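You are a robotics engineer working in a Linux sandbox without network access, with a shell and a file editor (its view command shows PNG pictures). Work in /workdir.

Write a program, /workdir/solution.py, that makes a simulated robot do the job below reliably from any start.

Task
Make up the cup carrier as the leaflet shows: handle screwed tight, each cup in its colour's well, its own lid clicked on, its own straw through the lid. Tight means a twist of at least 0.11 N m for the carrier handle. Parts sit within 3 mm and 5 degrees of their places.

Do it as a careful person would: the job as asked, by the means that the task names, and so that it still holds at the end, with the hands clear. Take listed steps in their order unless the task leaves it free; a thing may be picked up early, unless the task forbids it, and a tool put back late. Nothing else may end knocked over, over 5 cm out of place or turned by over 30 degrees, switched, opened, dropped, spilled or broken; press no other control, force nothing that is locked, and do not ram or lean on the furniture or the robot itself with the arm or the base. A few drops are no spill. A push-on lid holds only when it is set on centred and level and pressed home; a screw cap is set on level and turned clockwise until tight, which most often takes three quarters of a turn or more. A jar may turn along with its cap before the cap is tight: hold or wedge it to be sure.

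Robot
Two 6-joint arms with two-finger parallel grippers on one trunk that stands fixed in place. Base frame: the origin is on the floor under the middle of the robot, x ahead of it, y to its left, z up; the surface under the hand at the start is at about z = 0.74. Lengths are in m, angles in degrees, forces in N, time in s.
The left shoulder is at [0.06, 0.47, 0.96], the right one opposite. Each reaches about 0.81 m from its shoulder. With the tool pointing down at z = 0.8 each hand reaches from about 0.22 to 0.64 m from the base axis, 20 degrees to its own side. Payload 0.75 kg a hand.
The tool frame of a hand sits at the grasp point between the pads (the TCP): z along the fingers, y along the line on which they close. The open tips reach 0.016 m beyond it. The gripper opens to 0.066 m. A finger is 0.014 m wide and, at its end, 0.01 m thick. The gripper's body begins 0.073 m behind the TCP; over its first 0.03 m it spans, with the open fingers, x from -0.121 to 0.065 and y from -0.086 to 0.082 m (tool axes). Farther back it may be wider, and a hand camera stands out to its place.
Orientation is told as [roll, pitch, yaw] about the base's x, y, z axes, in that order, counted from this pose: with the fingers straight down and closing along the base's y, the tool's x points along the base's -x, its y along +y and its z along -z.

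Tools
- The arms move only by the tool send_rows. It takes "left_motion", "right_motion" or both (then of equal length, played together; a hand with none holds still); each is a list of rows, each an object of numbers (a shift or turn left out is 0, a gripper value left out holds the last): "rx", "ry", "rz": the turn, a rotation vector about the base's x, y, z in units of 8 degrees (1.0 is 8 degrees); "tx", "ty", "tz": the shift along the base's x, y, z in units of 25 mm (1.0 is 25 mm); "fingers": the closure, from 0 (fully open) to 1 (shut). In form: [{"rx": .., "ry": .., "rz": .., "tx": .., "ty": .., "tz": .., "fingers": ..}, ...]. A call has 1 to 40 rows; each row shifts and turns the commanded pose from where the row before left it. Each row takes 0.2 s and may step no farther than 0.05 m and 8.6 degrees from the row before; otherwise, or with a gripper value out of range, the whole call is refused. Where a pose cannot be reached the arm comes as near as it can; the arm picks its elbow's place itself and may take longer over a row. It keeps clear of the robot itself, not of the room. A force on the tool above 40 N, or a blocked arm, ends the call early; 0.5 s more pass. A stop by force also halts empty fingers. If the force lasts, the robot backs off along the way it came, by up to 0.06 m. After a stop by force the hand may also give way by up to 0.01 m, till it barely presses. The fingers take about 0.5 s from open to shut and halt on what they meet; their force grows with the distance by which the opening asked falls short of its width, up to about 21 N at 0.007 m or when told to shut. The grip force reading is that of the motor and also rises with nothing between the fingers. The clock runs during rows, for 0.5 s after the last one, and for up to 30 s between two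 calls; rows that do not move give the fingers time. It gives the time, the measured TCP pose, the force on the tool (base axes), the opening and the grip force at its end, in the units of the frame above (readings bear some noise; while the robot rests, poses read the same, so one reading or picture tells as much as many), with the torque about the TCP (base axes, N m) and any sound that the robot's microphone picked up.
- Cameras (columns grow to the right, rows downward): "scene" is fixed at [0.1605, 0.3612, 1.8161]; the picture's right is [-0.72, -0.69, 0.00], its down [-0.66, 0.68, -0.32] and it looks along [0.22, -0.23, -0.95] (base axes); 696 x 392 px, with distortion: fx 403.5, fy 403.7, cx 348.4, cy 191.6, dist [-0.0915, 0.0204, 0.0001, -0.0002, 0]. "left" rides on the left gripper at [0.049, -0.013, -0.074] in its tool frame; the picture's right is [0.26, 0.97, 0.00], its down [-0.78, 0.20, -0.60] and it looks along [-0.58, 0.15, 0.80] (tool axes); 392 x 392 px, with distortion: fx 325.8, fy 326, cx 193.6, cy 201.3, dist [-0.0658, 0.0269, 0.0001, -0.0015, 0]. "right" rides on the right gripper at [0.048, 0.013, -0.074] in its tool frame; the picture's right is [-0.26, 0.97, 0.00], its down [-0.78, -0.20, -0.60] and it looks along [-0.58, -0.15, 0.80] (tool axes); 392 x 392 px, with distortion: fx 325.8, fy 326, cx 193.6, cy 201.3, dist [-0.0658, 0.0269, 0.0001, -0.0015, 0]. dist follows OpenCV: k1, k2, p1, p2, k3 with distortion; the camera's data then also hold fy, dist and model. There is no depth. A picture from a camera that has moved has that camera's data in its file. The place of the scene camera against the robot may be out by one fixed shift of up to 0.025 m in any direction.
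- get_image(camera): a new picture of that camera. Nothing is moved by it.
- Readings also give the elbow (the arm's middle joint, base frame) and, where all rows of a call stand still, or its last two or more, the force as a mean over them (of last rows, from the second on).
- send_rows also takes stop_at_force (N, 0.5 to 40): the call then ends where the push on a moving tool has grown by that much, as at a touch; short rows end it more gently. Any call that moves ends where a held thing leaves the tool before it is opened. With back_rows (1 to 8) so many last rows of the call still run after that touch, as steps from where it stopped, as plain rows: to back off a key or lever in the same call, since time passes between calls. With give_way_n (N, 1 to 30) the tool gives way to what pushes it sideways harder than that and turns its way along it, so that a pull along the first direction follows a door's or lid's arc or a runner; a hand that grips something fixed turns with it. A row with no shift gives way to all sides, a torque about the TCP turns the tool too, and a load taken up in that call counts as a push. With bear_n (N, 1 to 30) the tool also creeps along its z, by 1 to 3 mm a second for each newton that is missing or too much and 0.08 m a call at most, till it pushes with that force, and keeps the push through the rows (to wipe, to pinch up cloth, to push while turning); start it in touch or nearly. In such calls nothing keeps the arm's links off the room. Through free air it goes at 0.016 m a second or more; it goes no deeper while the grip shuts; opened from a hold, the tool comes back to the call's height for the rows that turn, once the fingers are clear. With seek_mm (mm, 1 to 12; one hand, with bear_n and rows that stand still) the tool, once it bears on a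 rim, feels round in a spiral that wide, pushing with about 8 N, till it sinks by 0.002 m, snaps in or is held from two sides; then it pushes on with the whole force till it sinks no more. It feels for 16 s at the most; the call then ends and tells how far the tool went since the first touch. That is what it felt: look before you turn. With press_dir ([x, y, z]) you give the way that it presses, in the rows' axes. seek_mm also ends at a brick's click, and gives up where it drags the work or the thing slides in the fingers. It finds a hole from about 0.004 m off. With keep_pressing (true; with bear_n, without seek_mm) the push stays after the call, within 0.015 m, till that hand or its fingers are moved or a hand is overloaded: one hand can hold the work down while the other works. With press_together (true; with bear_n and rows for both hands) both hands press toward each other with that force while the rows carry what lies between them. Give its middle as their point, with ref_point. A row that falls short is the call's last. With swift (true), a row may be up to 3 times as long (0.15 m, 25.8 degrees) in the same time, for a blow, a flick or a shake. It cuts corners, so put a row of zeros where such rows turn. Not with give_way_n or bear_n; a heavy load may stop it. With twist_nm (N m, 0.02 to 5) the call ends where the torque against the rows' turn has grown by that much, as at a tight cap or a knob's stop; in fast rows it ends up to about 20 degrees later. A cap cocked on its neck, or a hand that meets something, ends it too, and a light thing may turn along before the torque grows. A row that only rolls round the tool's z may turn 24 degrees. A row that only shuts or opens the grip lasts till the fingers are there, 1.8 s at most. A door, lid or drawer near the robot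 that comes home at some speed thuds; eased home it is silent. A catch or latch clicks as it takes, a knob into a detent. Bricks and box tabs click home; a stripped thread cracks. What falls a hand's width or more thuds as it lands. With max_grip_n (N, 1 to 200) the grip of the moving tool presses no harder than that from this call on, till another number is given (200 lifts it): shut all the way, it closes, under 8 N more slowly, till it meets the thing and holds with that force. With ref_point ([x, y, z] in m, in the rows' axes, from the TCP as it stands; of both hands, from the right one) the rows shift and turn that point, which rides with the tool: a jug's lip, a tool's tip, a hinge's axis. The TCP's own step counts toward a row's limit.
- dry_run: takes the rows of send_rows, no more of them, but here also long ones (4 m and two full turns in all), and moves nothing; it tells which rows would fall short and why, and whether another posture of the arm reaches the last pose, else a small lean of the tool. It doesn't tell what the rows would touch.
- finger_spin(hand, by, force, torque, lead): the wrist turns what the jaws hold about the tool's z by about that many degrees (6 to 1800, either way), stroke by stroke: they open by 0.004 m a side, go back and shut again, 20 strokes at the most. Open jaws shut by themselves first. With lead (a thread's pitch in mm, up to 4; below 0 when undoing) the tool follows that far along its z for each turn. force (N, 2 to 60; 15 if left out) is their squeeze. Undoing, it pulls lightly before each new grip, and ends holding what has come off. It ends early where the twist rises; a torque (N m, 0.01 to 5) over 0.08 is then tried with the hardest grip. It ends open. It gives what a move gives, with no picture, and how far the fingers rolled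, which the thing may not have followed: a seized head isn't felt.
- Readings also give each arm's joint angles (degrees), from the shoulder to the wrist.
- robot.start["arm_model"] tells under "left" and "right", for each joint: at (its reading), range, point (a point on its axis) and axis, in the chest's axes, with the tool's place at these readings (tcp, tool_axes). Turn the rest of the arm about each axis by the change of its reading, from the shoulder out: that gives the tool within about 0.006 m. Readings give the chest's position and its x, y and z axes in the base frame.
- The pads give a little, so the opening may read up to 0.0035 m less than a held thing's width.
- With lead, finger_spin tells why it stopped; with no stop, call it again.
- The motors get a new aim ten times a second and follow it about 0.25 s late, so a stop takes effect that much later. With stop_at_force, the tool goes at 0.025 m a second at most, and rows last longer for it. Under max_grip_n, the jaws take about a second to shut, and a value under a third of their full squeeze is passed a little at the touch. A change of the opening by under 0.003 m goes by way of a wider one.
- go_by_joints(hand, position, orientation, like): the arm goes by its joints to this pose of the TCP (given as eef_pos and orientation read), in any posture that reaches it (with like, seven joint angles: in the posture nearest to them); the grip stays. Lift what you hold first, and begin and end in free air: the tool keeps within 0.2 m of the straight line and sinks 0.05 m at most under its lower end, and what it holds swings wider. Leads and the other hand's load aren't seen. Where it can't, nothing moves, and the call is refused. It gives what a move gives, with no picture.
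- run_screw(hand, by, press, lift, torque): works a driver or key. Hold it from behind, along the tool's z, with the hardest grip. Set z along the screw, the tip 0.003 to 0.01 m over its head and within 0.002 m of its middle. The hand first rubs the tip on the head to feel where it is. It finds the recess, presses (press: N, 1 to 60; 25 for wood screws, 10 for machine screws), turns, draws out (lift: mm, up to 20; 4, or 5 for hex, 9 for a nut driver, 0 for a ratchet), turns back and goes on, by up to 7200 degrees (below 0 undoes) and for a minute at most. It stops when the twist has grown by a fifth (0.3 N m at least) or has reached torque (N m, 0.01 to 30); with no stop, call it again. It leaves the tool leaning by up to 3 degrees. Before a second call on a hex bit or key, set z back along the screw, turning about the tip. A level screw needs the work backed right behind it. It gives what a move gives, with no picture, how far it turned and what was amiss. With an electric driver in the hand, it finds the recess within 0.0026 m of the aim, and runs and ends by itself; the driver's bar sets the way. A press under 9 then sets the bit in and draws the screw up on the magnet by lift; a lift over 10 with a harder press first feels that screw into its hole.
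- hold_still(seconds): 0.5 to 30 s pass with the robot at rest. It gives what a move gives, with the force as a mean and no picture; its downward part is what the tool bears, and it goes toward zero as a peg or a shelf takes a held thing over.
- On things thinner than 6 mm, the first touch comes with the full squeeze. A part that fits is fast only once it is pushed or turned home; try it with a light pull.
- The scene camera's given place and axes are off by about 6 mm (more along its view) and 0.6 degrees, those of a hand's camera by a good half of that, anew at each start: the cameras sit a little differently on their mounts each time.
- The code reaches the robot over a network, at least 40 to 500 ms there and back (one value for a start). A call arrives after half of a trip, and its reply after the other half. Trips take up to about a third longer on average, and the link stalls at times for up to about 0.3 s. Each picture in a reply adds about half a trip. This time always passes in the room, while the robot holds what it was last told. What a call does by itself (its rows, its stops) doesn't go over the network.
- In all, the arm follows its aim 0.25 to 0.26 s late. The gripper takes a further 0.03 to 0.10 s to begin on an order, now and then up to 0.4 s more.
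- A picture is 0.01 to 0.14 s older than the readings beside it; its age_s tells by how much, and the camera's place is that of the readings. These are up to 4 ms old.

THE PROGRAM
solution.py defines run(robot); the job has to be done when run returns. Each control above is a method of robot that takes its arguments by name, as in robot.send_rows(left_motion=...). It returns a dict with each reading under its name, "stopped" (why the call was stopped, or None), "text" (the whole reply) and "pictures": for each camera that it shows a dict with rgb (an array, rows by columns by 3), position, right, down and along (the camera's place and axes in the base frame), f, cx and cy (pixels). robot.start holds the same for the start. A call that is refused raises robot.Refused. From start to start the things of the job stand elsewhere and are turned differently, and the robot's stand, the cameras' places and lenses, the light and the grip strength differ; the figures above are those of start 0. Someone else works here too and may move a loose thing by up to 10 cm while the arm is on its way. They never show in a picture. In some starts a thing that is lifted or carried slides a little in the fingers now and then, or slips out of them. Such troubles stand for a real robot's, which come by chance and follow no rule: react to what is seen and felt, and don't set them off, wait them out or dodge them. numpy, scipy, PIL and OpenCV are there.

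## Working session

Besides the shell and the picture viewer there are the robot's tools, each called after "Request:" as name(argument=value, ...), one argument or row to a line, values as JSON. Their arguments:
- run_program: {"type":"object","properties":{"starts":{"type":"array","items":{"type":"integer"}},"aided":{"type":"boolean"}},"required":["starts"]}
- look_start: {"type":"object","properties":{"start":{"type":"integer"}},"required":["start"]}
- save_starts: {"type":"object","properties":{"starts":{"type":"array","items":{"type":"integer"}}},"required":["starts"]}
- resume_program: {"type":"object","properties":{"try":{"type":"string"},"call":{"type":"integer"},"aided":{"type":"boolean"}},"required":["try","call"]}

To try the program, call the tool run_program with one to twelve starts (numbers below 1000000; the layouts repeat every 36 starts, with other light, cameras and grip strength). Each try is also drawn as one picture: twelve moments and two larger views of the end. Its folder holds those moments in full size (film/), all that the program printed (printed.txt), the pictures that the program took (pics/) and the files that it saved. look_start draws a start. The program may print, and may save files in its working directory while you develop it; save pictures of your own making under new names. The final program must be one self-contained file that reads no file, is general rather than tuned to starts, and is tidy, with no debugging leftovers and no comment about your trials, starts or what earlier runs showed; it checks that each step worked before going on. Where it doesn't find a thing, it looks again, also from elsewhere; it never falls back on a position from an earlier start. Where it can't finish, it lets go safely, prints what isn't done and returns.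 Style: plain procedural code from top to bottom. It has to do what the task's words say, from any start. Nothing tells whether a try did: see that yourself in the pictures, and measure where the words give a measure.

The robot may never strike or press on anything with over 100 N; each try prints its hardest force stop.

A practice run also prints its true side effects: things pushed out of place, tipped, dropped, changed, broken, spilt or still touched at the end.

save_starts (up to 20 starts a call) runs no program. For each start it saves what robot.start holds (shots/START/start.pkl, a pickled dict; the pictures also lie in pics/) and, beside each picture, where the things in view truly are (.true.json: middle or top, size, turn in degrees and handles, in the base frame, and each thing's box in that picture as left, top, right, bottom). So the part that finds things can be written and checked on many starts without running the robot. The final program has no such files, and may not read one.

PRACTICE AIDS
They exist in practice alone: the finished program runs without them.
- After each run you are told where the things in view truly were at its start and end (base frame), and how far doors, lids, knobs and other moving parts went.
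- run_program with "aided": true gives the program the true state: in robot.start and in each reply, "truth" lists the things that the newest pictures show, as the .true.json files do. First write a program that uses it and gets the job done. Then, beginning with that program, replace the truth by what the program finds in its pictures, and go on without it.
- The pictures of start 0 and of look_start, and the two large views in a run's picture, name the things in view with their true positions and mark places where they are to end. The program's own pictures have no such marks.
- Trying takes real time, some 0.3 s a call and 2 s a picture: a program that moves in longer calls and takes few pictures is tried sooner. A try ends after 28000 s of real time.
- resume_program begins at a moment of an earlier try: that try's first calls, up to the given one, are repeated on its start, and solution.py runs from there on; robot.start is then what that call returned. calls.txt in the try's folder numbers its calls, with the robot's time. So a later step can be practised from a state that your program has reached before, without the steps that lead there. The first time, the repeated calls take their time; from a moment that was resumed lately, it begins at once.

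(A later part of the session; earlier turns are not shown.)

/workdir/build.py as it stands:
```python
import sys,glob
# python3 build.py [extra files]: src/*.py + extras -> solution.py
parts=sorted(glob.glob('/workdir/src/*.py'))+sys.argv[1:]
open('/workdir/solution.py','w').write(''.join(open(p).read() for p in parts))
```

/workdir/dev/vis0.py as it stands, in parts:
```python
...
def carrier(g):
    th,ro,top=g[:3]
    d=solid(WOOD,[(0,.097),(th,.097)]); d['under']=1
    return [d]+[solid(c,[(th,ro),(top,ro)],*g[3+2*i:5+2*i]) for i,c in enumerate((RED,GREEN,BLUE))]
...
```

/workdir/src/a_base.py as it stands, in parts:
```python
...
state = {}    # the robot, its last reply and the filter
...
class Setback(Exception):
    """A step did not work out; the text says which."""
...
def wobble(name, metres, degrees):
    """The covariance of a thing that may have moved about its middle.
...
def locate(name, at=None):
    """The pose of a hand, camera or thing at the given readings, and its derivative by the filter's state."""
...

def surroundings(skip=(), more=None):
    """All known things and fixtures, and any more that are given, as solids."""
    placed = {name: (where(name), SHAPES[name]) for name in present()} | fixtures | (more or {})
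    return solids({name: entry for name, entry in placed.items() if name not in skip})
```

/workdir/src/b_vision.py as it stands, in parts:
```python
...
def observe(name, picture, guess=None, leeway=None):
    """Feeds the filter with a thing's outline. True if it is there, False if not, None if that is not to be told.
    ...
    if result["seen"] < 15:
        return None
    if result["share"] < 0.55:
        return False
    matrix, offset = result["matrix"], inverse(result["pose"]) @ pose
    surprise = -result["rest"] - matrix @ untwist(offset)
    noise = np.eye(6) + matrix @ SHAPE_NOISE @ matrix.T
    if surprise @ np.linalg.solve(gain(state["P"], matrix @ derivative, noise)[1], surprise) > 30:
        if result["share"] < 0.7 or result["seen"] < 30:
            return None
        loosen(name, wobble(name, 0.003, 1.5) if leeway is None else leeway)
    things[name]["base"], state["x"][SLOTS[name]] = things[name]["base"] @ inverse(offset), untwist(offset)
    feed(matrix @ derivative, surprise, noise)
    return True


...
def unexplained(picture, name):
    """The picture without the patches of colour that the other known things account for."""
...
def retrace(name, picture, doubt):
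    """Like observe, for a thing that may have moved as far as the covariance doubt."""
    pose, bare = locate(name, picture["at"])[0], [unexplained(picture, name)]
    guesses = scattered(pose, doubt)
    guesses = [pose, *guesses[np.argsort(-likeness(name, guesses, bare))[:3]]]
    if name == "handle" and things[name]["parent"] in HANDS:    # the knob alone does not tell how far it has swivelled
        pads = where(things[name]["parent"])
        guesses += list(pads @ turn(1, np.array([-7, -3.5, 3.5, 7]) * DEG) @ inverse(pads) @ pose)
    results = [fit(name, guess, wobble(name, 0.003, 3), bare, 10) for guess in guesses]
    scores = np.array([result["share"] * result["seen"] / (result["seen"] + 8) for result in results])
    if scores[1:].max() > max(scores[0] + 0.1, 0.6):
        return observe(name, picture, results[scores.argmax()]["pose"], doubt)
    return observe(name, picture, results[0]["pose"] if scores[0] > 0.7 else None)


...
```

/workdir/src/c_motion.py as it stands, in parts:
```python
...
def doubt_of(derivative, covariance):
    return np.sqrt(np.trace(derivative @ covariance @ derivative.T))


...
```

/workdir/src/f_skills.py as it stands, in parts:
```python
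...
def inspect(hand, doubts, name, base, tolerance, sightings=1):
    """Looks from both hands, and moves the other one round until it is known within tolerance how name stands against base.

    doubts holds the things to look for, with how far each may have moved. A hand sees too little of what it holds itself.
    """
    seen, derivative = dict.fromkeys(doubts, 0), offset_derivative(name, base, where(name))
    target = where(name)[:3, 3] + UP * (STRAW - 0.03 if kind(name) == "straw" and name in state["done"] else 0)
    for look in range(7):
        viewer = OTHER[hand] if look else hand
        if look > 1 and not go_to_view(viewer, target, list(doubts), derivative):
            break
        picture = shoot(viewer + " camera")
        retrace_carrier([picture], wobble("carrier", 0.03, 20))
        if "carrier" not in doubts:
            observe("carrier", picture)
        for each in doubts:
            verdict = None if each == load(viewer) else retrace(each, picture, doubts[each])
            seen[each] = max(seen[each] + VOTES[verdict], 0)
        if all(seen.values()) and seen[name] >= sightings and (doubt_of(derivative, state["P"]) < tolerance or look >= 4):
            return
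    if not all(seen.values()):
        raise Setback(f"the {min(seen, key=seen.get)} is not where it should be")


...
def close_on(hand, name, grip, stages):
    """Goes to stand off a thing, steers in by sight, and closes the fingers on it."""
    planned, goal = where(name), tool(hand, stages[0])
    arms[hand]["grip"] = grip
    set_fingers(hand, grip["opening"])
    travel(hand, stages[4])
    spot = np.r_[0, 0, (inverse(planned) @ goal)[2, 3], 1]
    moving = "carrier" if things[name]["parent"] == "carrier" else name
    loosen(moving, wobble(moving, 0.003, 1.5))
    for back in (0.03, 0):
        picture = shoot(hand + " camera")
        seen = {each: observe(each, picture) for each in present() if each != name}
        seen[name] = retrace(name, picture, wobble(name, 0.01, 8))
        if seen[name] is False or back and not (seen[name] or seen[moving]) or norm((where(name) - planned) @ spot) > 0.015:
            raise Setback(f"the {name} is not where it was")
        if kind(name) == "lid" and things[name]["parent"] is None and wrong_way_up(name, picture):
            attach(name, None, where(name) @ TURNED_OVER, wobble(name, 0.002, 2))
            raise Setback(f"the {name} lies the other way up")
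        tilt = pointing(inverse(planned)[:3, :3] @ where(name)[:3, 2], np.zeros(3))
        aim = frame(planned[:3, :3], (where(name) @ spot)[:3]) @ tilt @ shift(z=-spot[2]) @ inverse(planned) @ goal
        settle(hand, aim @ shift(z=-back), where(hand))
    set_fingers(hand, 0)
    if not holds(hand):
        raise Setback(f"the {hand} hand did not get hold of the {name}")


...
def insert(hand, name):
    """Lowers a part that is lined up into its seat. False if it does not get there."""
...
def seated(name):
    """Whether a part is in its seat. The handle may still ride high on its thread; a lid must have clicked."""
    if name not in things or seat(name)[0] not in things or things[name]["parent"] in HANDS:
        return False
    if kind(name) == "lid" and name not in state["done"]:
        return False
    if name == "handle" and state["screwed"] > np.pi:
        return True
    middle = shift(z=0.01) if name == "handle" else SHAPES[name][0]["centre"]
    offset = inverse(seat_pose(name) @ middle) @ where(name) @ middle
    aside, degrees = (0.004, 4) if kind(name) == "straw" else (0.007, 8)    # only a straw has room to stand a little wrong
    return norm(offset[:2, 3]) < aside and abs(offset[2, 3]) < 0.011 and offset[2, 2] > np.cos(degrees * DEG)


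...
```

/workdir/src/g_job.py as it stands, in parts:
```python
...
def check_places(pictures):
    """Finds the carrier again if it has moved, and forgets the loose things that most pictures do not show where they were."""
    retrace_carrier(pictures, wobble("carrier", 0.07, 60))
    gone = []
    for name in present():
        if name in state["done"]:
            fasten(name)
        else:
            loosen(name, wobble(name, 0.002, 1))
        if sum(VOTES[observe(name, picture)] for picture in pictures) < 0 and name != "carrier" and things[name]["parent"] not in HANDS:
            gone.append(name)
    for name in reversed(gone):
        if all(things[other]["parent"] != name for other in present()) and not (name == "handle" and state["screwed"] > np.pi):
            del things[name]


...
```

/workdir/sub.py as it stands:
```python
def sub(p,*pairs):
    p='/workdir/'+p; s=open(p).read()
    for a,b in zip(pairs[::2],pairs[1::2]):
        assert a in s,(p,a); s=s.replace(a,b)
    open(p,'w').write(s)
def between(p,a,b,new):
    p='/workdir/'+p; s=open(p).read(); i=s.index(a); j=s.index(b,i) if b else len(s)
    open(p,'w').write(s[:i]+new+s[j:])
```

```bash
cd /workdir && cat > /tmp/e1.py <<'E'
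import sys; sys.path.insert(0,'/workdir')
from sub import *
sub('src/f_skills.py',
'''    for look in range(7):
        viewer''','''    for look in range(9):
        viewer''',
'''        if all(seen.values()) and seen[name] >= sightings and (doubt_of(derivative, state["P"]) < tolerance or look >= 4):
            return
    if not all(seen.values()):
        raise Setback(f"the {min(seen, key=seen.get)} is not where it should be")
''','''        if all(seen.values()) and seen[name] >= sightings and doubt_of(derivative, state["P"]) < tolerance * (1 if look < 4 else 1.5):
            return
    if not all(seen.values()) or doubt_of(derivative, state["P"]) > 2.5 * tolerance:
        raise Setback(f"the {min(reversed(seen), key=seen.get)} is not to be made out where it should be")
''',
'''retrace(name, picture, wobble(name, 0.01, 8))''','''retrace(name, picture, wobble(name, 0.01, 3 if name == "handle" else 8))''',
'''    if name == "handle" and state["screwed"] > np.pi:
        return True
''','''    if screwed_in(name):
        return True
''')
sub('src/g_job.py',''' and not (name == "handle" and state["screwed"] > np.pi):''',''' and not screwed_in(name):''')
sub('src/b_vision.py',
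'''        if result["share"] < 0.7 or result["seen"] < 30:''','''        if result["share"] < 0.7 or result["seen"] < 30 or screwed_in(name):''',
'''    pose, bare = locate(name, picture["at"])[0], [unexplained(picture, name)]
    guesses = scattered''','''    if screwed_in(name):
        return observe(name, picture)
    pose, bare = locate(name, picture["at"])[0], [unexplained(picture, name)]
    guesses = scattered''')
sub('src/a_base.py','''def surroundings(skip''','''def screwed_in(name):
    """Whether name is the handle, and far enough down its thread to be fast on the carrier."""
    return name == "handle" and state["screwed"] > np.pi


def surroundings(skip''')
E
python3 /tmp/e1.py && python3 build.py && sed -n '1,150p' src/a_base.py
```

```text
"""Make up the cup carrier: handle, cups, lids and straws, in the leaflet's order.

The joint readings are some degrees off, so one Kalman filter holds the errors of the arms and
cameras together with the poses of all things, and is fed with outlines found in the pictures.
Grasps, views and paths are planned against that model.

Lengths are in m and angles in radians. Poses are 4 x 4 frames; a thing's frame lies at its foot,
with z along its axis. Small motions are 6-vectors: shift, then turn.
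"""
import cv2
import numpy as np
from scipy.spatial.distance import cdist
from scipy.spatial.transform import Rotation

HANDS = ("left", "right")
OTHER = {"left": "right", "right": "left"}
COLOURS = ("red", "green", "blue")
PLAIN, RED, GREEN, BLUE, WOOD, DARK, RUBBER = range(7)
LABELS = {"red": RED, "green": GREEN, "blue": BLUE}
TABLE = 0.74
DEG = np.pi / 180
UP = np.array([0.0, 0.0, 1.0])

state = {}    # the robot, its last reply and the filter
arms = {}     # per hand: readings, command and the model of the joints' lag
things = {}   # per camera or thing: its parent, its pose on it and its shape
fixtures = {}  # things that are not tracked, but stand in the way
keep_out = {}  # spaces that the arms stay out of
chance = np.random.default_rng(1)


class Setback(Exception):
    """A step did not work out; the text says which."""


# ---------------------------------------------------------------- frames

inverse = np.linalg.inv


def norm(vectors):
    return np.sqrt((vectors * vectors).sum(-1))


def unit(vectors):
    return vectors / (norm(vectors)[..., None] + 1e-12)


def frame(rotation, position):
    shape = np.broadcast_shapes(np.shape(rotation)[:-2], np.shape(position)[:-1])
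    pose = np.zeros(shape + (4, 4))
    pose[..., :3, :3], pose[..., :3, 3], pose[..., 3, 3] = rotation, position, 1
    return pose


def shift(x=0.0, y=0.0, z=0.0):
    return frame(np.eye(3), np.stack(np.broadcast_arrays(x, y, z), -1))


def turn(axis, angle):
    pose = frame(np.eye(3), np.zeros(np.shape(angle) + (3,)))
    i, j = (axis + 1) % 3, (axis + 2) % 3
    pose[..., i, i] = pose[..., j, j] = np.cos(angle)
    pose[..., j, i], pose[..., i, j] = np.sin(angle), -np.sin(angle)
    return pose


def pointing(axis, position):
    """The frame at position whose z is turned onto axis by the shortest way."""
    half = unit(unit(axis) + [1e-6, 0, 1])
    rotation = (2 * half[..., :, None] * half[..., None, :] - np.eye(3)) * [-1, -1, 1]
    return frame(rotation, position)


def put(pose, points):
    return points @ np.swapaxes(pose[..., :3, :3], -1, -2) + pose[..., None, :3, 3]


def twist(motion):
    return frame(Rotation.from_rotvec(motion[..., 3:]).as_matrix(), motion[..., :3])


def untwist(pose):
    return np.r_[pose[:3, 3], Rotation.from_matrix(pose[:3, :3]).as_rotvec()]


def adjoint(pose):
    """Carries a small motion from the axes of pose into those that pose is given in."""
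    matrix = np.zeros((6, 6))
    matrix[:3, :3] = matrix[3:, 3:] = pose[:3, :3]
    matrix[:3, 3:] = np.cross(pose[:3, 3], pose[:3, :3], axis=0)
    return matrix


def spread(metres, degrees, about=np.eye(4)):
    """The covariance of a pose that may shift and turn this much along the axes of about."""
    root = adjoint(about) * np.r_[np.ones(3) * metres, np.ones(3) * degrees * DEG]
    return root @ root.T


# ---------------------------------------------------------------- arms

SHOULDER = {"left": np.array([0.06, 0.47, 0.96]), "right": np.array([0.06, -0.47, 0.96])}
LINKS = [shift(), shift(), shift(0.06, 0, 0.3), shift(), shift(0, 0, 0.3), shift()]
AXES = [2, 1, 1, 2, 1, 2]
WRIST_TO_TCP = 0.1997
LOWEST = np.array([-110, -80, 25, -168, -98, -168]) * DEG
HIGHEST = np.array([110, 66, 165, 168, 116, 168]) * DEG
OPEN = 0.066


def links(hand, q):
    """The frames of the six joints and of the TCP."""
    frames = [shift(*SHOULDER[hand])]
    for k, (link, axis) in enumerate(zip(LINKS, AXES)):
        frames.append(frames[-1] @ link @ turn(axis, q[..., k]))
    return np.stack(frames[1:] + [frames[-1] @ shift(z=WRIST_TO_TCP)], -3)


def tool(hand, q):
    return links(hand, q)[..., 6, :, :]


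def screws(frames):
    """The small motion, in base axes, that each joint gives the tool."""
    axes = frames[np.arange(6), :3, AXES]
    return np.c_[np.cross(frames[:6, :3, 3], axes), axes].T


def moments(frames):
    """Roughly the torque (N m) that the arm's own weight puts on each joint."""
    elbow, wrist, tcp = (frames[k, :3, 3] for k in (2, 4, 6))
    masses = [(2, 8, (frames[1, :3, 3] + elbow) / 2), (3, 9, (elbow + wrist) / 2), (6, 8, (wrist + tcp) / 2)]
    motions = screws(frames)
    return -sum((np.arange(6) < carried_by) * weight * (motions[2] + np.cross(point, UP) @ motions[3:])
                for carried_by, weight, point in masses)


def joints_for(hand, pose, bend):
    """The joint angles for a tool pose, with the wrist bent down (1) or up (-1); NaN out of reach."""
    wrist = pose[..., :3, 3] - WRIST_TO_TCP * pose[..., :3, 2] - SHOULDER[hand]
    upper, lower, kink = np.hypot(0.06, 0.3), 0.3, np.arctan2(0.06, 0.3)
    cosine = (norm(wrist) ** 2 - upper ** 2 - lower ** 2) / (2 * upper * lower)
    elbow = np.arccos(np.where(np.abs(cosine) < 1, cosine, np.nan))
    waist = np.arctan2(wrist[..., 1], wrist[..., 0])
    shoulder = (np.arctan2(norm(wrist[..., :2]), wrist[..., 2])
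                - np.arctan2(lower * np.sin(elbow), upper + lower * np.cos(elbow)))
    rest = turn(1, -shoulder - elbow) @ turn(2, -waist) @ pose
    return np.stack([waist, shoulder - kink, elbow + kink,
                     np.arctan2(bend * rest[..., 1, 2], bend * rest[..., 0, 2]),
```

```bash
cd /workdir && sed -n '1,234p' src/c_motion.py
```

```text
# ---------------------------------------------------------------- driving the arms

TOOL_DOWN = np.diag([-1.0, 1.0, -1.0])
# A joint stops short of its command by a constant, a share of its load, its friction, and more friction under load.
LAG = np.array([[0, -0.2, -0.03, 0, -0.04, 0], [0, -0.127, -0.1, -0.38, -0.26, 0],
                [0.13, 0.25, 0.2, 0.17, 0.14, 0.12], [0, 0.071, 0.055, 0.15, 0.05, 0]]).T * DEG
LAG_DOUBT = np.array([[0.1, 0.15, 0.15, 0.1, 0.1, 0.1], [0, 0.03, 0.03, 0.15, 0.15, 0],
                      [0.06, 0.1, 0.1, 0.08, 0.08, 0.06], [0, 0.02, 0.02, 0.05, 0.05, 0]]).T * DEG
SCATTER = np.array([0.08, 0.12, 0.22, 0.2, 0.22, 0.15]) * DEG    # of where a joint stops for one command
STIFFNESS = np.array([60, 265, 227, 20, 80, 15])    # N m / rad


def note(reply):
    """Takes over the readings of a reply; the tool's pose refines the coarser joint angles."""
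    state["reply"] = reply
    state["clicked"] |= any(sound in str(reply.get("heard")) for sound in ("snap", "click"))
    for hand, sign in zip(HANDS, (-1, 1)):
        q = np.array(reply[hand + "_joint angles"])[[0, 1, 3, 4, 5, 6]] * [sign, 1, 1, sign, 1, sign] * DEG
        frames = links(hand, q)
        rotation = Rotation.from_euler("xyz", reply[hand + "_orientation"], degrees=True).as_matrix() @ TOOL_DOWN
        miss = untwist(inverse(frames[6]) @ frame(rotation, reply[hand + "_eef_pos"]))
        trust = np.repeat([3.0, 1.0], 3)
        motions = adjoint(inverse(frames[6])) @ screws(frames) * trust[:, None]
        q += np.linalg.solve(motions.T @ motions + np.eye(6), motions.T @ (miss * trust))
        moved = norm(q - arms[hand].get("reading", q))
        if moved > 0.05 * DEG:
            fade_slack(hand, moved)
        arms[hand].update(reading=q, gap=reply[hand + "_finger_gap"])
    return reply


def lag_terms(hand, reading, direction):
    loads = moments(links(hand, reading))
    return np.c_[np.ones(6), loads, direction * np.ones(6), direction * np.abs(loads)]


def command_for(hand, reading, direction):
    """The pose to command so that joints that move in this direction stop at reading."""
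    return tool(hand, reading + (arms[hand]["lag"] * lag_terms(hand, reading, direction)).sum(1))


def learn_lag(hand, wanted, direction):
    """Corrects the lag model of the joints that have clearly moved."""
    arm = arms[hand]
    terms = lag_terms(hand, wanted, direction)
    for joint in np.flatnonzero(direction):
        arm["lag doubt"][joint, 0, 0] += (0.025 * DEG) ** 2
        weights, expected = gain(arm["lag doubt"][joint], terms[[joint]], SCATTER[joint] ** 2)
        arm["lag"][joint] += weights[:, 0] * np.clip(wanted[joint] - arm["reading"][joint], -0.6 * DEG, 0.6 * DEG)
        arm["lag doubt"][joint] -= weights @ expected @ weights.T


def send(hand, poses, **options):
    """Leads the commanded pose through poses, one row or more each; gives the reason if it was stopped."""
    arm, rows = arms[hand], []
    for pose in poses:
        step = np.r_[(pose - arm["command"])[:3, 3] / 0.025, untwist(pose @ inverse(arm["command"]))[3:] / (8 * DEG)]
        count = int(max(norm(step[:3]) / 1.9, norm(step[3:]) / 1.05)) + 1
        rows += [dict(zip(("tx", "ty", "tz", "rx", "ry", "rz"), (step / count).tolist()))] * count
        arm["command"] = pose
    for first in range(0, len(rows), 40):
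        reply = note(state["robot"].send_rows(**{hand + "_motion": rows[first:first + 40]}, **options))
        if reply["stopped"] or "out of reach" in reply["text"]:    # either one resets the commands
            for each in HANDS:
                arms[each].update(command=command_for(each, arms[each]["reading"], 0), in_step=False)
            return reply["stopped"]
    return None


def restate_command(hand):
    """In free air, commands a pose outright, for the rows that follow to count from."""
    arm = arms[hand]
    arm.update(command=command_for(hand, arm["reading"], 0), in_step=True)
    orientation = Rotation.from_matrix(arm["command"][:3, :3] @ TOOL_DOWN).as_euler("xyz", degrees=True)
    try:
        note(state["robot"].go_by_joints(hand=hand, position=arm["command"][:3, 3].tolist(), orientation=orientation.tolist(),
                                         like=state["reply"][hand + "_joint angles"]))
    except state["robot"].Refused:
        arm["in_step"] = False


def follow(hand, path, free=True, **options):
    """Moves through true joint angles, one set a row, and leaves the joints resting amid their friction."""
    wanted = np.array([q - joint_error(hand, q - state["x"][SLOTS[hand]][:6]) for q in path])
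    steps = np.diff(np.vstack([arms[hand]["reading"], wanted]), axis=0)
    directions = np.clip(steps / (0.03 * DEG), -1, 1)
    late = np.sign(steps[-3:].sum(0)) * (np.abs(steps[-3:].sum(0)) > 0.04 * DEG)
    commands = [command_for(hand, q, direction) for q, direction in zip(wanted[:-1], directions)]
    stopped = send(hand, commands + [command_for(hand, wanted[-1], late)] * 3 + [command_for(hand, wanted[-1], 0)], **options)
    if stopped and not options:
        raise Setback(f"the {hand} arm was stopped: {stopped}")
    if free and np.abs(arms[hand]["reading"] - wanted[-1]).max() > 1.5 * DEG:
        arms[hand]["in_step"] = False
    if free and arms[hand]["in_step"]:
        learn_lag(hand, wanted[-1], late * (np.abs(steps[-3:].sum(0)) > 2 * SCATTER))
    return stopped


def eased(count):
    """count steps from 0 to 1 that start and end gently."""
    speeds = np.minimum(np.minimum(np.arange(count), np.arange(count)[::-1]) + 0.5, 2)
    return np.cumsum(speeds) / speeds.sum()


def trace(hand, poses):
    """The joint angles for a series of tool poses, in the arm's present posture."""
    now = joints(hand)
    path = joints_for(hand, poses, np.sign(now[4]))
    if np.isnan(path).any() or np.abs(np.diff(np.vstack([now, path]), axis=0)).max() > 30 * DEG:
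        raise Setback(f"the {hand} arm cannot reach")
    return path


def glide(hand, goal, step=0.012, **options):
    """Moves the tool in a straight line."""
    start = where(hand)
    way = untwist(inverse(start) @ goal)
    count = int(max(norm(way[:3]) / step, norm(way[3:]) / (4 * DEG)) * 1.2 + 1.5)
    return follow(hand, trace(hand, start @ twist(eased(count)[:, None] * way)), **options)


def set_fingers(hand, gap):
    """Opens the fingers to gap, or with gap 0 shuts them with their full force."""
    note(state["robot"].send_rows(**{hand + "_motion": [dict(fingers=float(np.clip(1 - gap / OPEN, 0, 1)))] * 2}))


# ---------------------------------------------------------------- keeping clear

CLOSE = 0.008    # the room wanted at a working pose
WIDE = 0.028     # the room kept on the way
# Balls (x, y, z, radius) in the tool's frame. Those at the fingertips are too small, as these may come closer.
FINGER_BALLS = np.array([[x, y, z, r] for xs, y, z, r in [
    ((-1, 5), 5, 11, -2), ((-1, 6), 6, 1, 1), ((-4, 8), 8, -11, 4), ((-7, 9), 11, -25, 7),
    ((-11, 11), 16, -42, 12), ((-15, 15), 17, -60, 14)] for x in xs]) / 1000
PALM_BALLS = np.array([[x, y, -88, 18] for x in (-22, 12) for y in range(-69, 70, 23)] + [
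    [-10, 0, -125, 36], [51, -13, -83, 20], [35, -10, -105, 18], [-95, 0, -117, 31], [-62, 0, -120, 28],
    [0, 0, -165, 42], [0, 0, -200, 42]]) / 1000
UPPER_ARM_BALLS = np.array([[0, 0, 0, 62], [5, 0, 75, 56], [10, 0, 150, 58], [15, 0, 225, 62], [5, 0, 298, 62]]) / 1000
FOREARM_BALLS = np.array([[0, 0, z, radius] for z, radius in ((0, 65), (60, 56), (120, 47), (180, 40), (240, 38))]) / 1000


def load(hand):
    """The name of what the hand holds, or None."""
    return next((name for name in present() if things[name]["parent"] == hand), None)


def thing_balls(name):
    """Small balls that line a thing's surface."""
    balls = []
    for part in SHAPES[name]:
        radius, half = part["size"][0], part["size"][2]
        angles = np.linspace(0, 2 * np.pi, 8 if radius > 0.007 else 1, endpoint=False)
        for z in np.linspace(0.004 - half, half - 0.004, int(half / 0.011) + 1):
            balls += [[(radius - 0.004) * np.cos(a), (radius - 0.004) * np.sin(a), part["centre"][2, 3] + z, 0.004] for a in angles]
    return np.array(balls)


def hand_balls(hand, pose, gap):
    """The centres and radii of balls that cover a hand."""
    balls = np.vstack([FINGER_BALLS, FINGER_BALLS * [1, -1, 1, 1], PALM_BALLS * [1, 1 if hand == "left" else -1, 1, 1]])
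    opening = np.outer(np.repeat([0.5, -0.5, 0], [len(FINGER_BALLS)] * 2 + [len(PALM_BALLS)]), [0, 1, 0])
    return put(pose, balls[:, :3] + np.asarray(gap)[..., None, None] * opening), balls[:, 3]


def arm_balls(hand, q, gap):
    """The same for the whole arm; the upper arm and forearm come last."""
    frames = links(hand, q)
    centres, radii = hand_balls(hand, frames[..., 6, :, :], gap)
    upper, fore = put(frames[..., 1, :, :], UPPER_ARM_BALLS[:, :3]), put(frames[..., 2, :, :], FOREARM_BALLS[:, :3])
    return np.concatenate([centres, upper, fore], -2), np.r_[radii, UPPER_ARM_BALLS[:, 3], FOREARM_BALLS[:, 3]]


def ball_gaps(first, first_radii, second, second_radii):
    """The least distance between two sets of balls."""
    squares = (first ** 2).sum(-1)[..., :, None] + (second ** 2).sum(-1)[..., None, :] - 2 * first @ np.swapaxes(second, -1, -2)
    return (np.sqrt(np.abs(squares)) - first_radii[:, None] - second_radii).min((-1, -2))


def obstacles(hand, skip=(), other_arm=True):
    """What a hand has to keep clear of, and the balls of its load."""
    held, other = load(hand), OTHER[hand]
    scene = dict(solids=surroundings([held, *skip], keep_out), load=np.zeros((0, 4)), arm=None)
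    if held and held not in skip:
        scene["load"] = thing_balls(held)
        scene["load"][:, :3] = put(inverse(where(hand)) @ where(held), scene["load"][:, :3])
    if other_arm:
        centres, radii = arm_balls(other, np.array([joints(other), *arms[other]["plans"]]), arms[other]["gap"])
        scene["arm"] = centres.reshape(-1, 3), np.tile(radii, len(centres))
    return scene


def room(hand, q, scene, gap=None):
    """The distance from the arm and its load to the nearest obstacle, for each row of joint angles."""
    gap = np.broadcast_to(arms[hand]["gap"] if gap is None else gap, len(q))
    if len(q) > 100:
        return np.concatenate([room(hand, q[k:k + 100], scene, gap[k:k + 100]) for k in range(0, len(q), 100)])
    centres, radii = arm_balls(hand, q, gap)
    own = ball_gaps(centres[:, :-12], radii[:-12], centres[:, -10:], radii[-10:]) + 0.015
    carried = put(tool(hand, q), scene["load"][:, :3])
    over_table = carried[..., 0].min(1, initial=np.inf) - state["front edge"]    # so that what slips stays on it
    centres, radii = np.concatenate([centres, carried], 1), np.r_[radii, scene["load"][:, 3]]
    nearest = distances(scene["solids"], centres.reshape(-1, 3)).min(0).reshape(centres.shape[:2])
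    least = np.min([(np.minimum(nearest, centres[..., 2] - TABLE) - radii).min(1), own, over_table], 0)
    return np.minimum(least, ball_gaps(centres, radii, *scene["arm"])) if scene["arm"] else least


# ---------------------------------------------------------------- paths

LEVERS = np.array([0.5, 0.5, 0.4, 0.15, 0.22, 0.1])    # m of the hand's travel for a joint's radian


def route(hand, goal):
    """Joint angles between which straight moves lead clear of everything to goal."""
    scene, ends = obstacles(hand), np.array([joints(hand), goal])
    at_ends = room(hand, ends, scene)

    def advance(start, end):
        """How far the way is clear from start to end, and whether that is all of it."""
        line = np.linspace(start, end, int(norm((end - start) * LEVERS) / 0.015) + 2)
        needed = (at_ends - 0.002 + 0.1 * norm((line[:, None] - ends) * LEVERS)).min(1).clip(None, WIDE)
        blocked = np.flatnonzero(room(hand, line, scene) < needed)
        return (line[max(blocked[0] - 2, 0)], False) if len(blocked) else (end, True)

    def grow(tree, target):
        branch = min(tree, key=lambda branch: norm((branch[-1] - target) * LEVERS))
        reached, arrived = advance(branch[-1], target)
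        tree.append(branch + [reached])
        return arrived

    trees = [[[ends[0]]], [[ends[1]]]]
    joined = grow(trees[0], goal)
    for attempt in range(500):
```

```bash
cd /workdir && cat src/d_survey.py src/e_grasp.py
```

```text
# ---------------------------------------------------------------- getting to know the table

STEPS = [["handle"]] + [[f"{colour} {part}" for colour in COLOURS] for part in ("cup", "lid", "straw")]
PARTS = sum(STEPS, [])
# How far out the arms, the hand cameras and the scene camera may be.
PRIOR = np.r_[np.tile(np.r_[OFFSET, SAG, SLACK], 2), np.repeat([0.0035, 0.4 * DEG, 0.0035, 0.4 * DEG, 0.02, 0.7 * DEG], 3)]


def begin(robot):
    """Sets up the arms, the cameras and the filter from the readings at the start."""
    for table in (state, arms, things, fixtures, keep_out):
        table.clear()
    state.update({"robot": robot, "x": np.zeros(STATES), "P": np.zeros((STATES, STATES)), "lenses": {}, "casts": {},
                  "front edge": 0, "clicked": False, "screwed": 0, "tight": False, "tries": 0, "done": set()})
    for hand in HANDS:
        arms[hand] = {"lag": LAG.copy(), "lag doubt": LAG_DOUBT[:, :, None] ** 2 * np.eye(4), "in_step": False, "plans": []}
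    note(robot.start)
    for camera, parent in zip(CAMERAS, HANDS + (None,)):
        shot = robot.start["pictures"][camera.split()[0]]
        axes = Rotation.from_matrix(np.array([shot["right"], shot["down"], shot["along"]]).T).as_matrix()
        attach(camera, parent, frame(axes, shot["position"]), 0)
        state["lenses"][camera] = dict(focal=np.array([shot["f"], shot["fy"]]), middle=np.array([shot["cx"], shot["cy"]]),
                                       shape=shot["rgb"].shape[:2])
        state["casts"][camera] = [colour_cast(shot["rgb"])]
    state["P"][:len(PRIOR), :len(PRIOR)] = np.diag(PRIOR ** 2)
    for hand in HANDS:
        arms[hand]["command"] = command_for(hand, arms[hand]["reading"], 0)
    fixtures["trunk"] = block((-0.375, 0.175), (-0.6, 0.6), 0.86)
    keep_out.update({"camera pole": block((-0.24, -0.14), (-0.05, 0.05), 2),
                     "side wall": block((-1, 2), (-2, -0.6), 2), "back wall": block((0.75, 2), (-2, 2), 2)})


def upright(name, z):
    """The pose that a thing would have if it stood straight with its foot at the height z."""
    pose = where(name)
    return shift(*pose[:2, 3], z) @ inverse(pointing(pose[:3, 2], np.zeros(3))) @ frame(pose[:3, :3], np.zeros(3))


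def level_carrier():
    align("carrier", upright("carrier", TABLE), [1, 1, 0.0003], [0.1, 0.1, 1000])


def sight_carrier(picture):
    """Finds the carrier in one picture of a camera that may still be far out, and feeds the filter."""
    if "carrier" in things and observe("carrier", picture):
        return True
    picture["pose"] = locate(picture["camera"], picture["at"])[0]
    for guess in candidates("carrier", [picture]):
        result = fit("carrier", guess, spread(0.03, 6), [picture], 12)
        if result["share"] > 0.6 and result["seen"] > 50:
            if "carrier" not in things:
                attach("carrier", None, guess, spread([0.03, 0.03, 0.0003], [0.1, 0.1, 10]))
            return bool(observe("carrier", picture, result["pose"]))
    return False


def sight_fingers(hand, pictures):
    """Learns how a camera sits on its hand from the open fingers, which stay put in all its pictures."""
    rgb = np.max([picture["rgb"] for picture in pictures if picture["camera"] == hand + " camera"], 0)
    grey = rgb.mean(2).clip(0, 255).astype(np.uint8)
    dark = grey < cv2.threshold(grey, 0, 1, cv2.THRESH_OTSU)[0]
    picture = bare_picture(hand + " camera", readings())
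    picture.update(rgb=rgb, labels=np.where(dark, RUBBER, PLAIN).astype(np.uint8), robot=np.full(grey.shape, np.inf))
    attach("open fingers", hand, where(hand), spread(0.0003, 0.2))
    result = fit("open fingers", where(hand), spread(0.004, 0.5), [picture], 32)
    observe("open fingers", picture, result["pose"])
    del things["open fingers"]


def reweigh(pictures):
    """Weighs all pictures afresh, as the first ones were weighed round a poor estimate."""
    fixed = np.r_[0:12, 18:30, 36:len(PRIOR)]
    doubts = PRIOR.copy()
    doubts[fixed] *= 2
    state["P"] = np.diag(np.r_[doubts, np.tile(np.repeat([0.01, 5 * DEG], 3), len(SHAPES))] ** 2)
    for hand in HANDS:
        sight_fingers(hand, pictures)
    for before, picture in zip(pictures[:1] + pictures, pictures):
        for hand in HANDS:
            fade_slack(hand, norm(picture["at"][hand] - before["at"][hand]))
        for name in present():
            observe(name, picture, where(name))
    feed(np.eye(STATES)[fixed], -state["x"][fixed], np.diag(PRIOR[fixed] ** 2))
    level_carrier()


def calibrate():
    """Learns the errors of arms and cameras from views of the carrier, high above everything. Gives the pictures."""
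    keep_out.update(front=block((0.2, 2), (-2, 2), TABLE + 0.23), back=block((0.65, 2), (-2, 2), TABLE + 0.29))
    for hand in HANDS:
        lifted = where(hand)
        lifted[2, 3] = max(lifted[2, 3], 1.04)
        if not np.isnan(joints_for(hand, lifted, 1)).any():
            glide(hand, lifted, 0.03, free=False)
    for hand in sorted(HANDS, key=lambda hand: -abs(where(hand)[1, 3])):
        park(hand)
    pictures = [shoot("scene camera")]
    sight_carrier(pictures[0])
    for hand in HANDS:
        working = viewpoints(hand, np.array([0.45, SHOULDER[hand][1] / 3, 0.8]), 0.3, 0.4)[::8]
        seen = 0
        for _ in range(12):
            if "carrier" in things:
                derivative = np.vstack([offset_derivative(hand, "carrier", tool(hand, q) @ shift(z=0.1), {hand: q}) for q in working])
                go_to_view(hand, where("carrier")[:3, 3], ["carrier"], derivative, 0.3, 0.5)
            else:
                travel(hand, viewpoints(hand, chance.normal([0.45, 0.1, TABLE], [0.05, 0.08, 0]), 0.4, 0.5)[0])
            pictures.append(shoot(hand + " camera"))
            seen += sight_carrier(pictures[-1])
            if seen == 6:
                break
        if seen < 4:
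            raise Setback(f"the {hand} camera does not find the carrier")
        park(hand)
    reweigh(pictures)
    return pictures


def insight(picture, spots):
    """For each spot, how well a picture fixes its place: the inverse of a covariance."""
    rays = spots - picture["pose"][:3, 3]
    across = np.eye(3) - unit(rays)[:, :, None] * unit(rays)[:, None]
    return across * (shows(picture, spots) / norm(rays).clip(0.3) ** 2)[:, None, None]


def look_around(hand, spots, pictures, count):
    """Adds pictures from where the hand's camera tells most about the spots that is not yet known."""
    camera = hand + " camera"
    known = 2 * np.eye(3) + sum(insight(picture, spots) for picture in pictures)
    views = np.vstack([chance.permutation(viewpoints(hand, spot, 0.3, 0.55, 400))[:10] for spot in chance.choice(spots, 12)])
    insights = np.array([insight(bare_picture(camera, readings() | {hand: q - joint_error(hand, q)}), spots) for q in views])
    for _ in range(min(count, len(views))):
        doubts = np.trace(inverse(known + insights), axis1=2, axis2=3).mean(1)
        best = (doubts * (1 + 0.15 * norm((views - joints(hand)) * LEVERS))).argmin()
        known, insights[best] = known + insights[best], 0
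        try:
            travel(hand, views[best])
        except Setback:
            continue
        pictures.append(shoot(camera))


def take_stock(names, pictures):
    """Searches the pictures for those of these things that are not known, and notes the ones found."""
    for name in names:
        pose = None if name in things else search(name, pictures)
        if pose is not None:
            attach(name, None, pose, wobble(name, 0.002, 2))


def note_leaflet(pictures):
    """Finds the leaflet behind the carrier, as the leaning plane on which the pictures' patterns agree."""
    x, y = where("carrier")[:2, 3]
    lean, cell, feet, agreement = 32 * DEG, 0.004, np.arange(x + 0.05, x + 0.45, 0.004), []
    greys = [np.where(picture["robot"] < np.inf, np.nan, cv2.GaussianBlur(picture["rgb"].mean(2), (0, 0), 1)) for picture in pictures]
    for foot in feet:
        plane = np.array([[0, cell * np.sin(lean), foot], [cell, 0, y - 0.5], [0, cell * np.cos(lean), TABLE + 0.01], [0, 0, 1]])
        patterns = []
        for picture, grey in zip(pictures, greys):
            lens = np.c_[np.diag(np.r_[picture["focal"], 1])[:, :2], np.r_[picture["middle"], 1]]
            flat = cv2.warpPerspective(grey, lens @ (inverse(picture["pose"]) @ plane)[:3], (250, 72),
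                                       flags=cv2.WARP_INVERSE_MAP | cv2.INTER_LINEAR, borderValue=np.nan)
            patterns.append(np.nan_to_num(cv2.Laplacian(flat, -1, ksize=5) / 300).clip(-1, 1))
        products = (np.sum(patterns, 0) ** 2 - np.sum(np.square(patterns), 0)) / (np.count_nonzero(patterns, 0) ** 2 + 5)
        agreement.append(np.convolve(products.sum(0), np.ones(round(0.42 / cell)), "same"))
    best = np.max(agreement, 1).argmax()
    middle = np.flatnonzero(agreement[best] > 0.98 * agreement[best].max()).mean()
    foot = shift(feet[best], y - 0.5 + middle * cell, TABLE)
    fixtures["leaflet"] = (foot @ turn(1, lean), [box_part(PLAIN, 0.012, 0.43, 0.315)])
    fixtures["leaflet's stand"] = (foot @ shift(x=0.145), [box_part(PLAIN, 0.1, 0.43, 0.15)])
    x, y = foot[:2, 3]
    keep_out.update({"back wall": block((x + 0.2, 2), (-2, 2), 2), "next leaflet": block((x - 0.03, 2), (y + 0.55, 2), TABLE + 0.29),
                     "next workplace": block((0.2, 2), (y + 0.7, 2), TABLE + 0.29)})


def note_rack():
    """Places the board with the sockets by the straws that still stand in it."""
    places = [where(f"{colour} straw")[:2, 3] - SOCKETS[colour] for colour in COLOURS if f"{colour} straw" in things
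              and things[f"{colour} straw"]["parent"] is None and where(f"{colour} straw")[2, 2] > 0.98]
    if places:
        fixtures["rack"] = (shift(*np.median(places, 0), TABLE), RACK)


def survey(pictures):
    """Finds all parts, and what else stands among them."""
    ahead, middle = where("carrier")[:2, 3]
    keep_out["back wall"] = block((max(ahead + 0.3, 0.75), 2), (-2, 2), 2)
    for count in (5, 3, 3):
        for hand, side in zip(HANDS, (1, -1)):
            spots = chance.uniform((0.28, 0.08, TABLE), (0.8, 0.55, TABLE + 0.18), (150, 3)) * [1, side, 1] + [0, middle, 0]
            look_around(hand, spots, pictures, count)
            park(hand)
        pictures.append(shoot("scene camera"))
        take_stock(["tray"] + PARTS, pictures)
        if all(name in things for name in PARTS):
            break
    reweigh(pictures)
    note_leaflet(pictures)
    note_rack()
    del keep_out["front"], keep_out["back"]
    state["home"], state["spot"] = where("carrier")[:2, 3], where("carrier")[:3, 3]
    state["places"] = np.array([where(name)[:2, 3] for name in present() if name != "tray"])
    state["front edge"] = state["places"][:, 0].min() - 0.07


# ---------------------------------------------------------------- choosing grips

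# The ways to hold each kind of thing: height on its axis, depth between the fingers, width there,
# handicap, and the tool's tilts from the axis (above 0 with the hand's camera underneath).
HOLDS = {
    "handle": [(0.182, 0.004, 0.03, 0, range(-90, 91, 15)), (0.11, 0.009, 0.01, 1, (-120, -90, -60, 60, 90, 120))],
    "cup": [(0.1155, 0, 0.052, 0, range(-45, 46, 15)), (0.088, 0.004, 0.048, 0.1, (-90, -75, -60, 60, 75, 90)),
            (0.025, 0.004, 0.043, 1, (-120, -90, 90, 120)), (0.012, 0.008, 0.042, 1, (-140, -130, 130, 140, 155))],
    "lid": [(0.0175, 0.011, 0.022, 0, (-10, 0, 10)), (0.0195, 0.011, 0.022, 0.1, (-30, -20, 20, 30)),
            (0.0205, 0.011, 0.022, 0.3, (-40, 40, 50)), (0.0055, 0.009, 0.059, 1, (-120, -90, -60, 60, 90, 120, 180))],
    "straw": [(0.16, 0.006, 0.008, 0, range(-90, 91, 15)), (0.16, 0.013, 0.008, 0.6, (-90, 90)),
              (0.09, 0.008, 0.008, 1, (-120, -90, -60, 60, 90, 120)), (0.125, 0.013, 0.008, 1.2, (-110, -90, -70, 70, 90, 110))],
}
GRIPS = {sort: [dict(tool=shift(z=height) @ turn(1, np.pi - tilt * DEG) @ shift(-0.003, 0, -depth), width=width,
                     opening=min(OPEN, width + 0.026), handicap=handicap + abs(tilt + 15) / 150)
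                for height, depth, width, handicap, tilts in holds for tilt in tilts] for sort, holds in HOLDS.items()}
AZIMUTHS = turn(2, np.arange(24) * 15 * DEG)
BACK = 0.07    # how far the open hand stands off before and after a grip
LIFT = {"handle": 0.03, "cup": 0.03, "lid": 0.03, "straw": 0.055}       # to get a thing clear of its place
DROP = {"handle": 0.03, "cup": 0.048, "lid": 0.025, "straw": 0.15}      # the way down into its seat


def seat(name):
    """What a part is mounted on, and its pose on that."""
    colour = name.split()[0]
    if name == "handle":
        return "carrier", shift(z=PLATE)
    if kind(name) == "cup":
        return "carrier", shift(*WELLS[colour], PLATE)
    if kind(name) == "lid":
        return colour + " cup", shift(z=CUP - 0.0063)
    return colour + " lid", shift(z=0.01 - CUP)


def seat_pose(name):
    base, pose = seat(name)
    return where(base) @ pose


def lift_for(name):
    """How far a part has to rise to come clear of where it is."""
    return (DROP if norm((where(name) - seat_pose(name))[:2, 3]) < 0.03 else LIFT)[kind(name)]


def margin(hand, q):
    """How far the joints are from their limits, and the wrist from being straight."""
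    reading = q - state["x"][SLOTS[hand]][:6]
    return np.minimum(np.minimum(reading - LOWEST, HIGHEST - reading).min(-1), np.abs(q[..., 4]) - 8 * DEG)


def postures(hand, tools, opening, rise, scene):
    """Rates working at each of these tool poses, with the wrist bent either way.

    Gives the merits, and the joint angles there, half and fully raised, and half and fully backed off.
    """
    stages = np.stack([tools, shift(z=rise / 2) @ tools, shift(z=rise) @ tools, tools @ shift(z=-BACK / 2), tools @ shift(z=-BACK)], 1)
    q = np.concatenate([joints_for(hand, stages, bend) for bend in (1, -1)])
    margins = np.nan_to_num(margin(hand, q).min(1), nan=-1)
    able = np.flatnonzero((margins > 3 * DEG) & (np.ptp(np.nan_to_num(q), axis=1).max(1) < 70 * DEG))
    rooms = np.zeros(len(q))
    for stage in range(5):
        if len(able):
            found = room(hand, q[able, stage], scene, opening)
            rooms[able] = np.minimum(rooms[able], found) if stage else found
            able = able[found > 0.003]
    roomy = rooms.clip(0, 0.03) / 0.03 - 3 * (1 - rooms / CLOSE).clip(0)
    awkward = 1.4 * (70 * DEG - q[:, 0, 2]).clip(0) + 0.3 * (q[:, 0, 4] < 0) + 0.1 * np.abs(q[:, 0, 3])    # a straight elbow is unsteady
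    return np.where(rooms > 0.003, roomy + margins.clip(0, 25 * DEG) / (25 * DEG) - awkward, -np.inf), q


def scene_with(name, pose, arm=None):
    """The obstacles to an empty hand if a part were at pose; arm holds the other arm's balls, if it is in the way."""
    return dict(solids=surroundings([name], keep_out | {"part": (pose, SHAPES[name])}), load=np.zeros((0, 4)), arm=arm)


def compatible(sort):
    """For each two grips, whether two hands can have them at once."""
    balls = [hand_balls("left", grip["tool"], grip["opening"]) for grip in GRIPS[sort]]
    return np.array([[(ball_gaps(put(AZIMUTHS[::2], first[0]), first[1], *second) > 0.018).sum() > 1 for second in balls] for first in balls])


def grip_values(name):
    """For each hand and grip, how well the part gets from there to its seat, with the other hand's help if need be."""
    sort, values = kind(name), {}
    scene = scene_with(name, seat_pose(name))
    handicaps = np.array([grip["handicap"] for grip in GRIPS[sort]])
    for hand in HANDS:
        values[hand] = np.array([postures(hand, seat_pose(name) @ AZIMUTHS @ grip["tool"], grip["opening"], DROP[sort], scene)[0].max()
                                 for grip in GRIPS[sort]]) - handicaps
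    stands = np.array([sort in ("cup", "lid") and grip["tool"][2, 2] < -0.6 for grip in GRIPS[sort]])
    by_table = np.where(stands, max(values[hand][stands].max(initial=-np.inf) for hand in HANDS) - 2.5 - handicaps, -np.inf)
    values, both = {hand: np.maximum(values[hand], by_table) for hand in HANDS}, compatible(sort)
    for _ in range(2):
        values = {hand: np.maximum(values[hand], np.where(both, values[OTHER[hand]], -np.inf).max(1) - 4 - handicaps) for hand in HANDS}
    return values


def best_grip(hand, name, pose, values, rise, scene):
    """The best way to take a part at pose: its merit, the hand, the grip and the joint angles."""
    best = (-np.inf, hand, None, None)
    for index in np.argsort(-values):
        grip = GRIPS[kind(name)][index]
        if values[index] + 2 > best[0]:
            merits, q = postures(hand, pose @ AZIMUTHS @ grip["tool"], grip["opening"], rise, scene)
            merits += values[index] + chance.normal(0, 0.15 * state["tries"], len(merits))
            if merits.max() > best[0]:
                best = (merits.max(), hand, grip, q[merits.argmax()])
    return best


def plan_pick(name):
    """The best way to pick a part up, as best_grip gives it."""
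    values, scene = grip_values(name), scene_with(name, where(name))
    return max((best_grip(hand, name, where(name), values[hand], lift_for(name), scene) for hand in HANDS), key=lambda way: way[0])


def plan_step(names):
    """How far to turn the carrier clockwise so that a seat comes handy, and which of these parts to fetch then."""
    base, wishes = things["carrier"]["base"], []
    for merit, name in sorted(((plan_pick(name)[0], name) for name in names), reverse=True):
        wish = 0
        for angle in np.arange(40, 360, 40) * DEG:
            cost = 0.6 + 0.15 * angle
            if state["tight"] and merit + cost < 3:
                things["carrier"]["base"] = base @ turn(2, -angle)
                merit, wish = max((merit, wish), (plan_pick(name)[0] - cost, angle))
        things["carrier"]["base"] = base
        if merit > -np.inf and wish == 0:
            return 0, name
        if merit > -np.inf:
            wishes.append((wish, name))
    if not wishes:
        raise Setback(f"no hand can take the {names[0]} to its place")
    return min(wishes)


def plan_placing(hand, name, pose, rise):
    """The merit and the joint angles with which a hand puts what it holds at pose."""
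    tools = pose @ AZIMUTHS @ inverse(where(name)) @ where(hand)
    merits, q = postures(hand, tools, arms[hand]["grip"]["opening"], rise, scene_with(name, pose))
    merits += chance.normal(0, 0.15 * state["tries"], len(merits)) - 0.1 * np.nan_to_num(norm((q[:, 2] - joints(hand)) * LEVERS))
    return merits.max(), q[merits.argmax()]


def plan_put_down(hand, name, values, tilt):
    """Where the hand can put its part down at this tilt, for the other hand to take: the merit and the joint angles."""
    points = np.vstack([part["points"] for part in SHAPES[name]])
    length = points[:, 2].max()
    lying = turn(1, tilt) @ shift(z=-length / 2)
    places = chance.dirichlet(np.full(len(state["places"]), 0.2), 400) @ state["places"]
    poses = shift(*places.T, TABLE + BOARD - put(lying, points)[:, 2].min()) @ turn(2, chance.uniform(0, 2 * np.pi, len(places))) @ lying
    axes = put(poses, np.outer(np.linspace(0, length, 4), UP))
    free = distances(surroundings([name]), axes.reshape(-1, 3)).min(0).reshape(-1, 4).min(1) > (0.03 if kind(name) == "straw" else 0.065)
    poses = poses[free & (axes[..., 0].min(1) > state["front edge"] + 0.07)]
    poses = poses[np.argsort(np.max([norm(poses[:, :3, 3] - SHOULDER[each]) for each in HANDS], 0))]
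    options = [(-np.inf, None)]
    for pose in poses[(np.linspace(0, 0.9, 18) ** 2 * len(poses)).astype(int)] if len(poses) else []:
        merit, stages = plan_placing(hand, name, pose, LIFT[kind(name)])
        if merit > -np.inf:
            taken = best_grip(OTHER[hand], name, pose, values, LIFT[kind(name)], scene_with(name, pose))[0]
            options.append((merit + max(taken, -10), stages))
    return max(options, key=lambda option: option[0])


def plan_handover(giver, name, values):
    """How to pass a part on in the air: the merit, the giver's joint angles, and the taker's grip and joint angles."""
    middles = chance.normal([np.mean(state["places"][:, 0]), 0.0, 1.06], [0.02, 0.08, 0.04], (600, 3))
    poses = frame(Rotation.random(len(middles), random_state=chance).as_matrix(), middles) @ inverse(SHAPES[name][0]["centre"])
    opening, best = arms[giver]["grip"]["opening"], (-np.inf, None, None, None)
    merits, q = postures(giver, poses @ inverse(where(name)) @ where(giver), opening, 0, obstacles(giver, other_arm=False))
    for index in np.argsort(-merits)[:30]:
        if merits[index] > -np.inf:
            pose = poses[index % len(poses)]
            centres, radii = arm_balls(giver, q[index, [0, 4]], opening)
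            merit, _, *plan = best_grip(OTHER[giver], name, pose, values, 0, scene_with(name, pose, (centres.reshape(-1, 3), np.tile(radii, 2))))
            if merit + merits[index] > best[0]:
                best = (merit + merits[index], q[index], *plan)
    return best


def plan_stroke(most):
    """The hand and grip for a long clockwise turn of the handle, the joint angles to begin with, and the turn."""
    count, options = len(AZIMUTHS), []
    scene = scene_with("handle", where("handle"))
    riders = [name for name in state["done"] if name != "handle"]    # these turn along with the hand
    sweep = scene | dict(solids=surroundings(riders, keep_out))
    following = np.roll(np.arange(2 * count).reshape(2, count), 1, axis=1).ravel()
    for hand in HANDS:
        for grip in (grip for grip in GRIPS["handle"] if grip["width"] > 0.02):
            tools = where("handle") @ AZIMUTHS @ grip["tool"]
            merits, q = postures(hand, tools, grip["opening"], 0, sweep)
            starts = postures(hand, tools, grip["opening"], 0, scene)[0] if riders else merits
            linked = (merits > -np.inf) & (merits[following] > -np.inf) & (np.abs(q[following, 0] - q[:, 0]).max(1) < 40 * DEG)
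            for first in np.flatnonzero(linked & (starts > -np.inf)):
                chain, angle = [first], 0
                while linked[chain[-1]] and angle < most:
                    chain.append(following[chain[-1]])
                    angle = min(angle + 2 * np.pi / count, most)
                    on_facets = first % 3 == 0
                    worth = np.log(angle) + 0.25 * min(merits[chain].min(), starts[first]) - 0.3 * grip["handicap"] + 0.15 * on_facets
                    options.append((worth + chance.normal(0, 0.04 * state["tries"]), hand, grip, q[first], angle))
    if not options:
        raise Setback("no hand can turn the handle")
    return max(options, key=lambda option: option[0])[1:]
```

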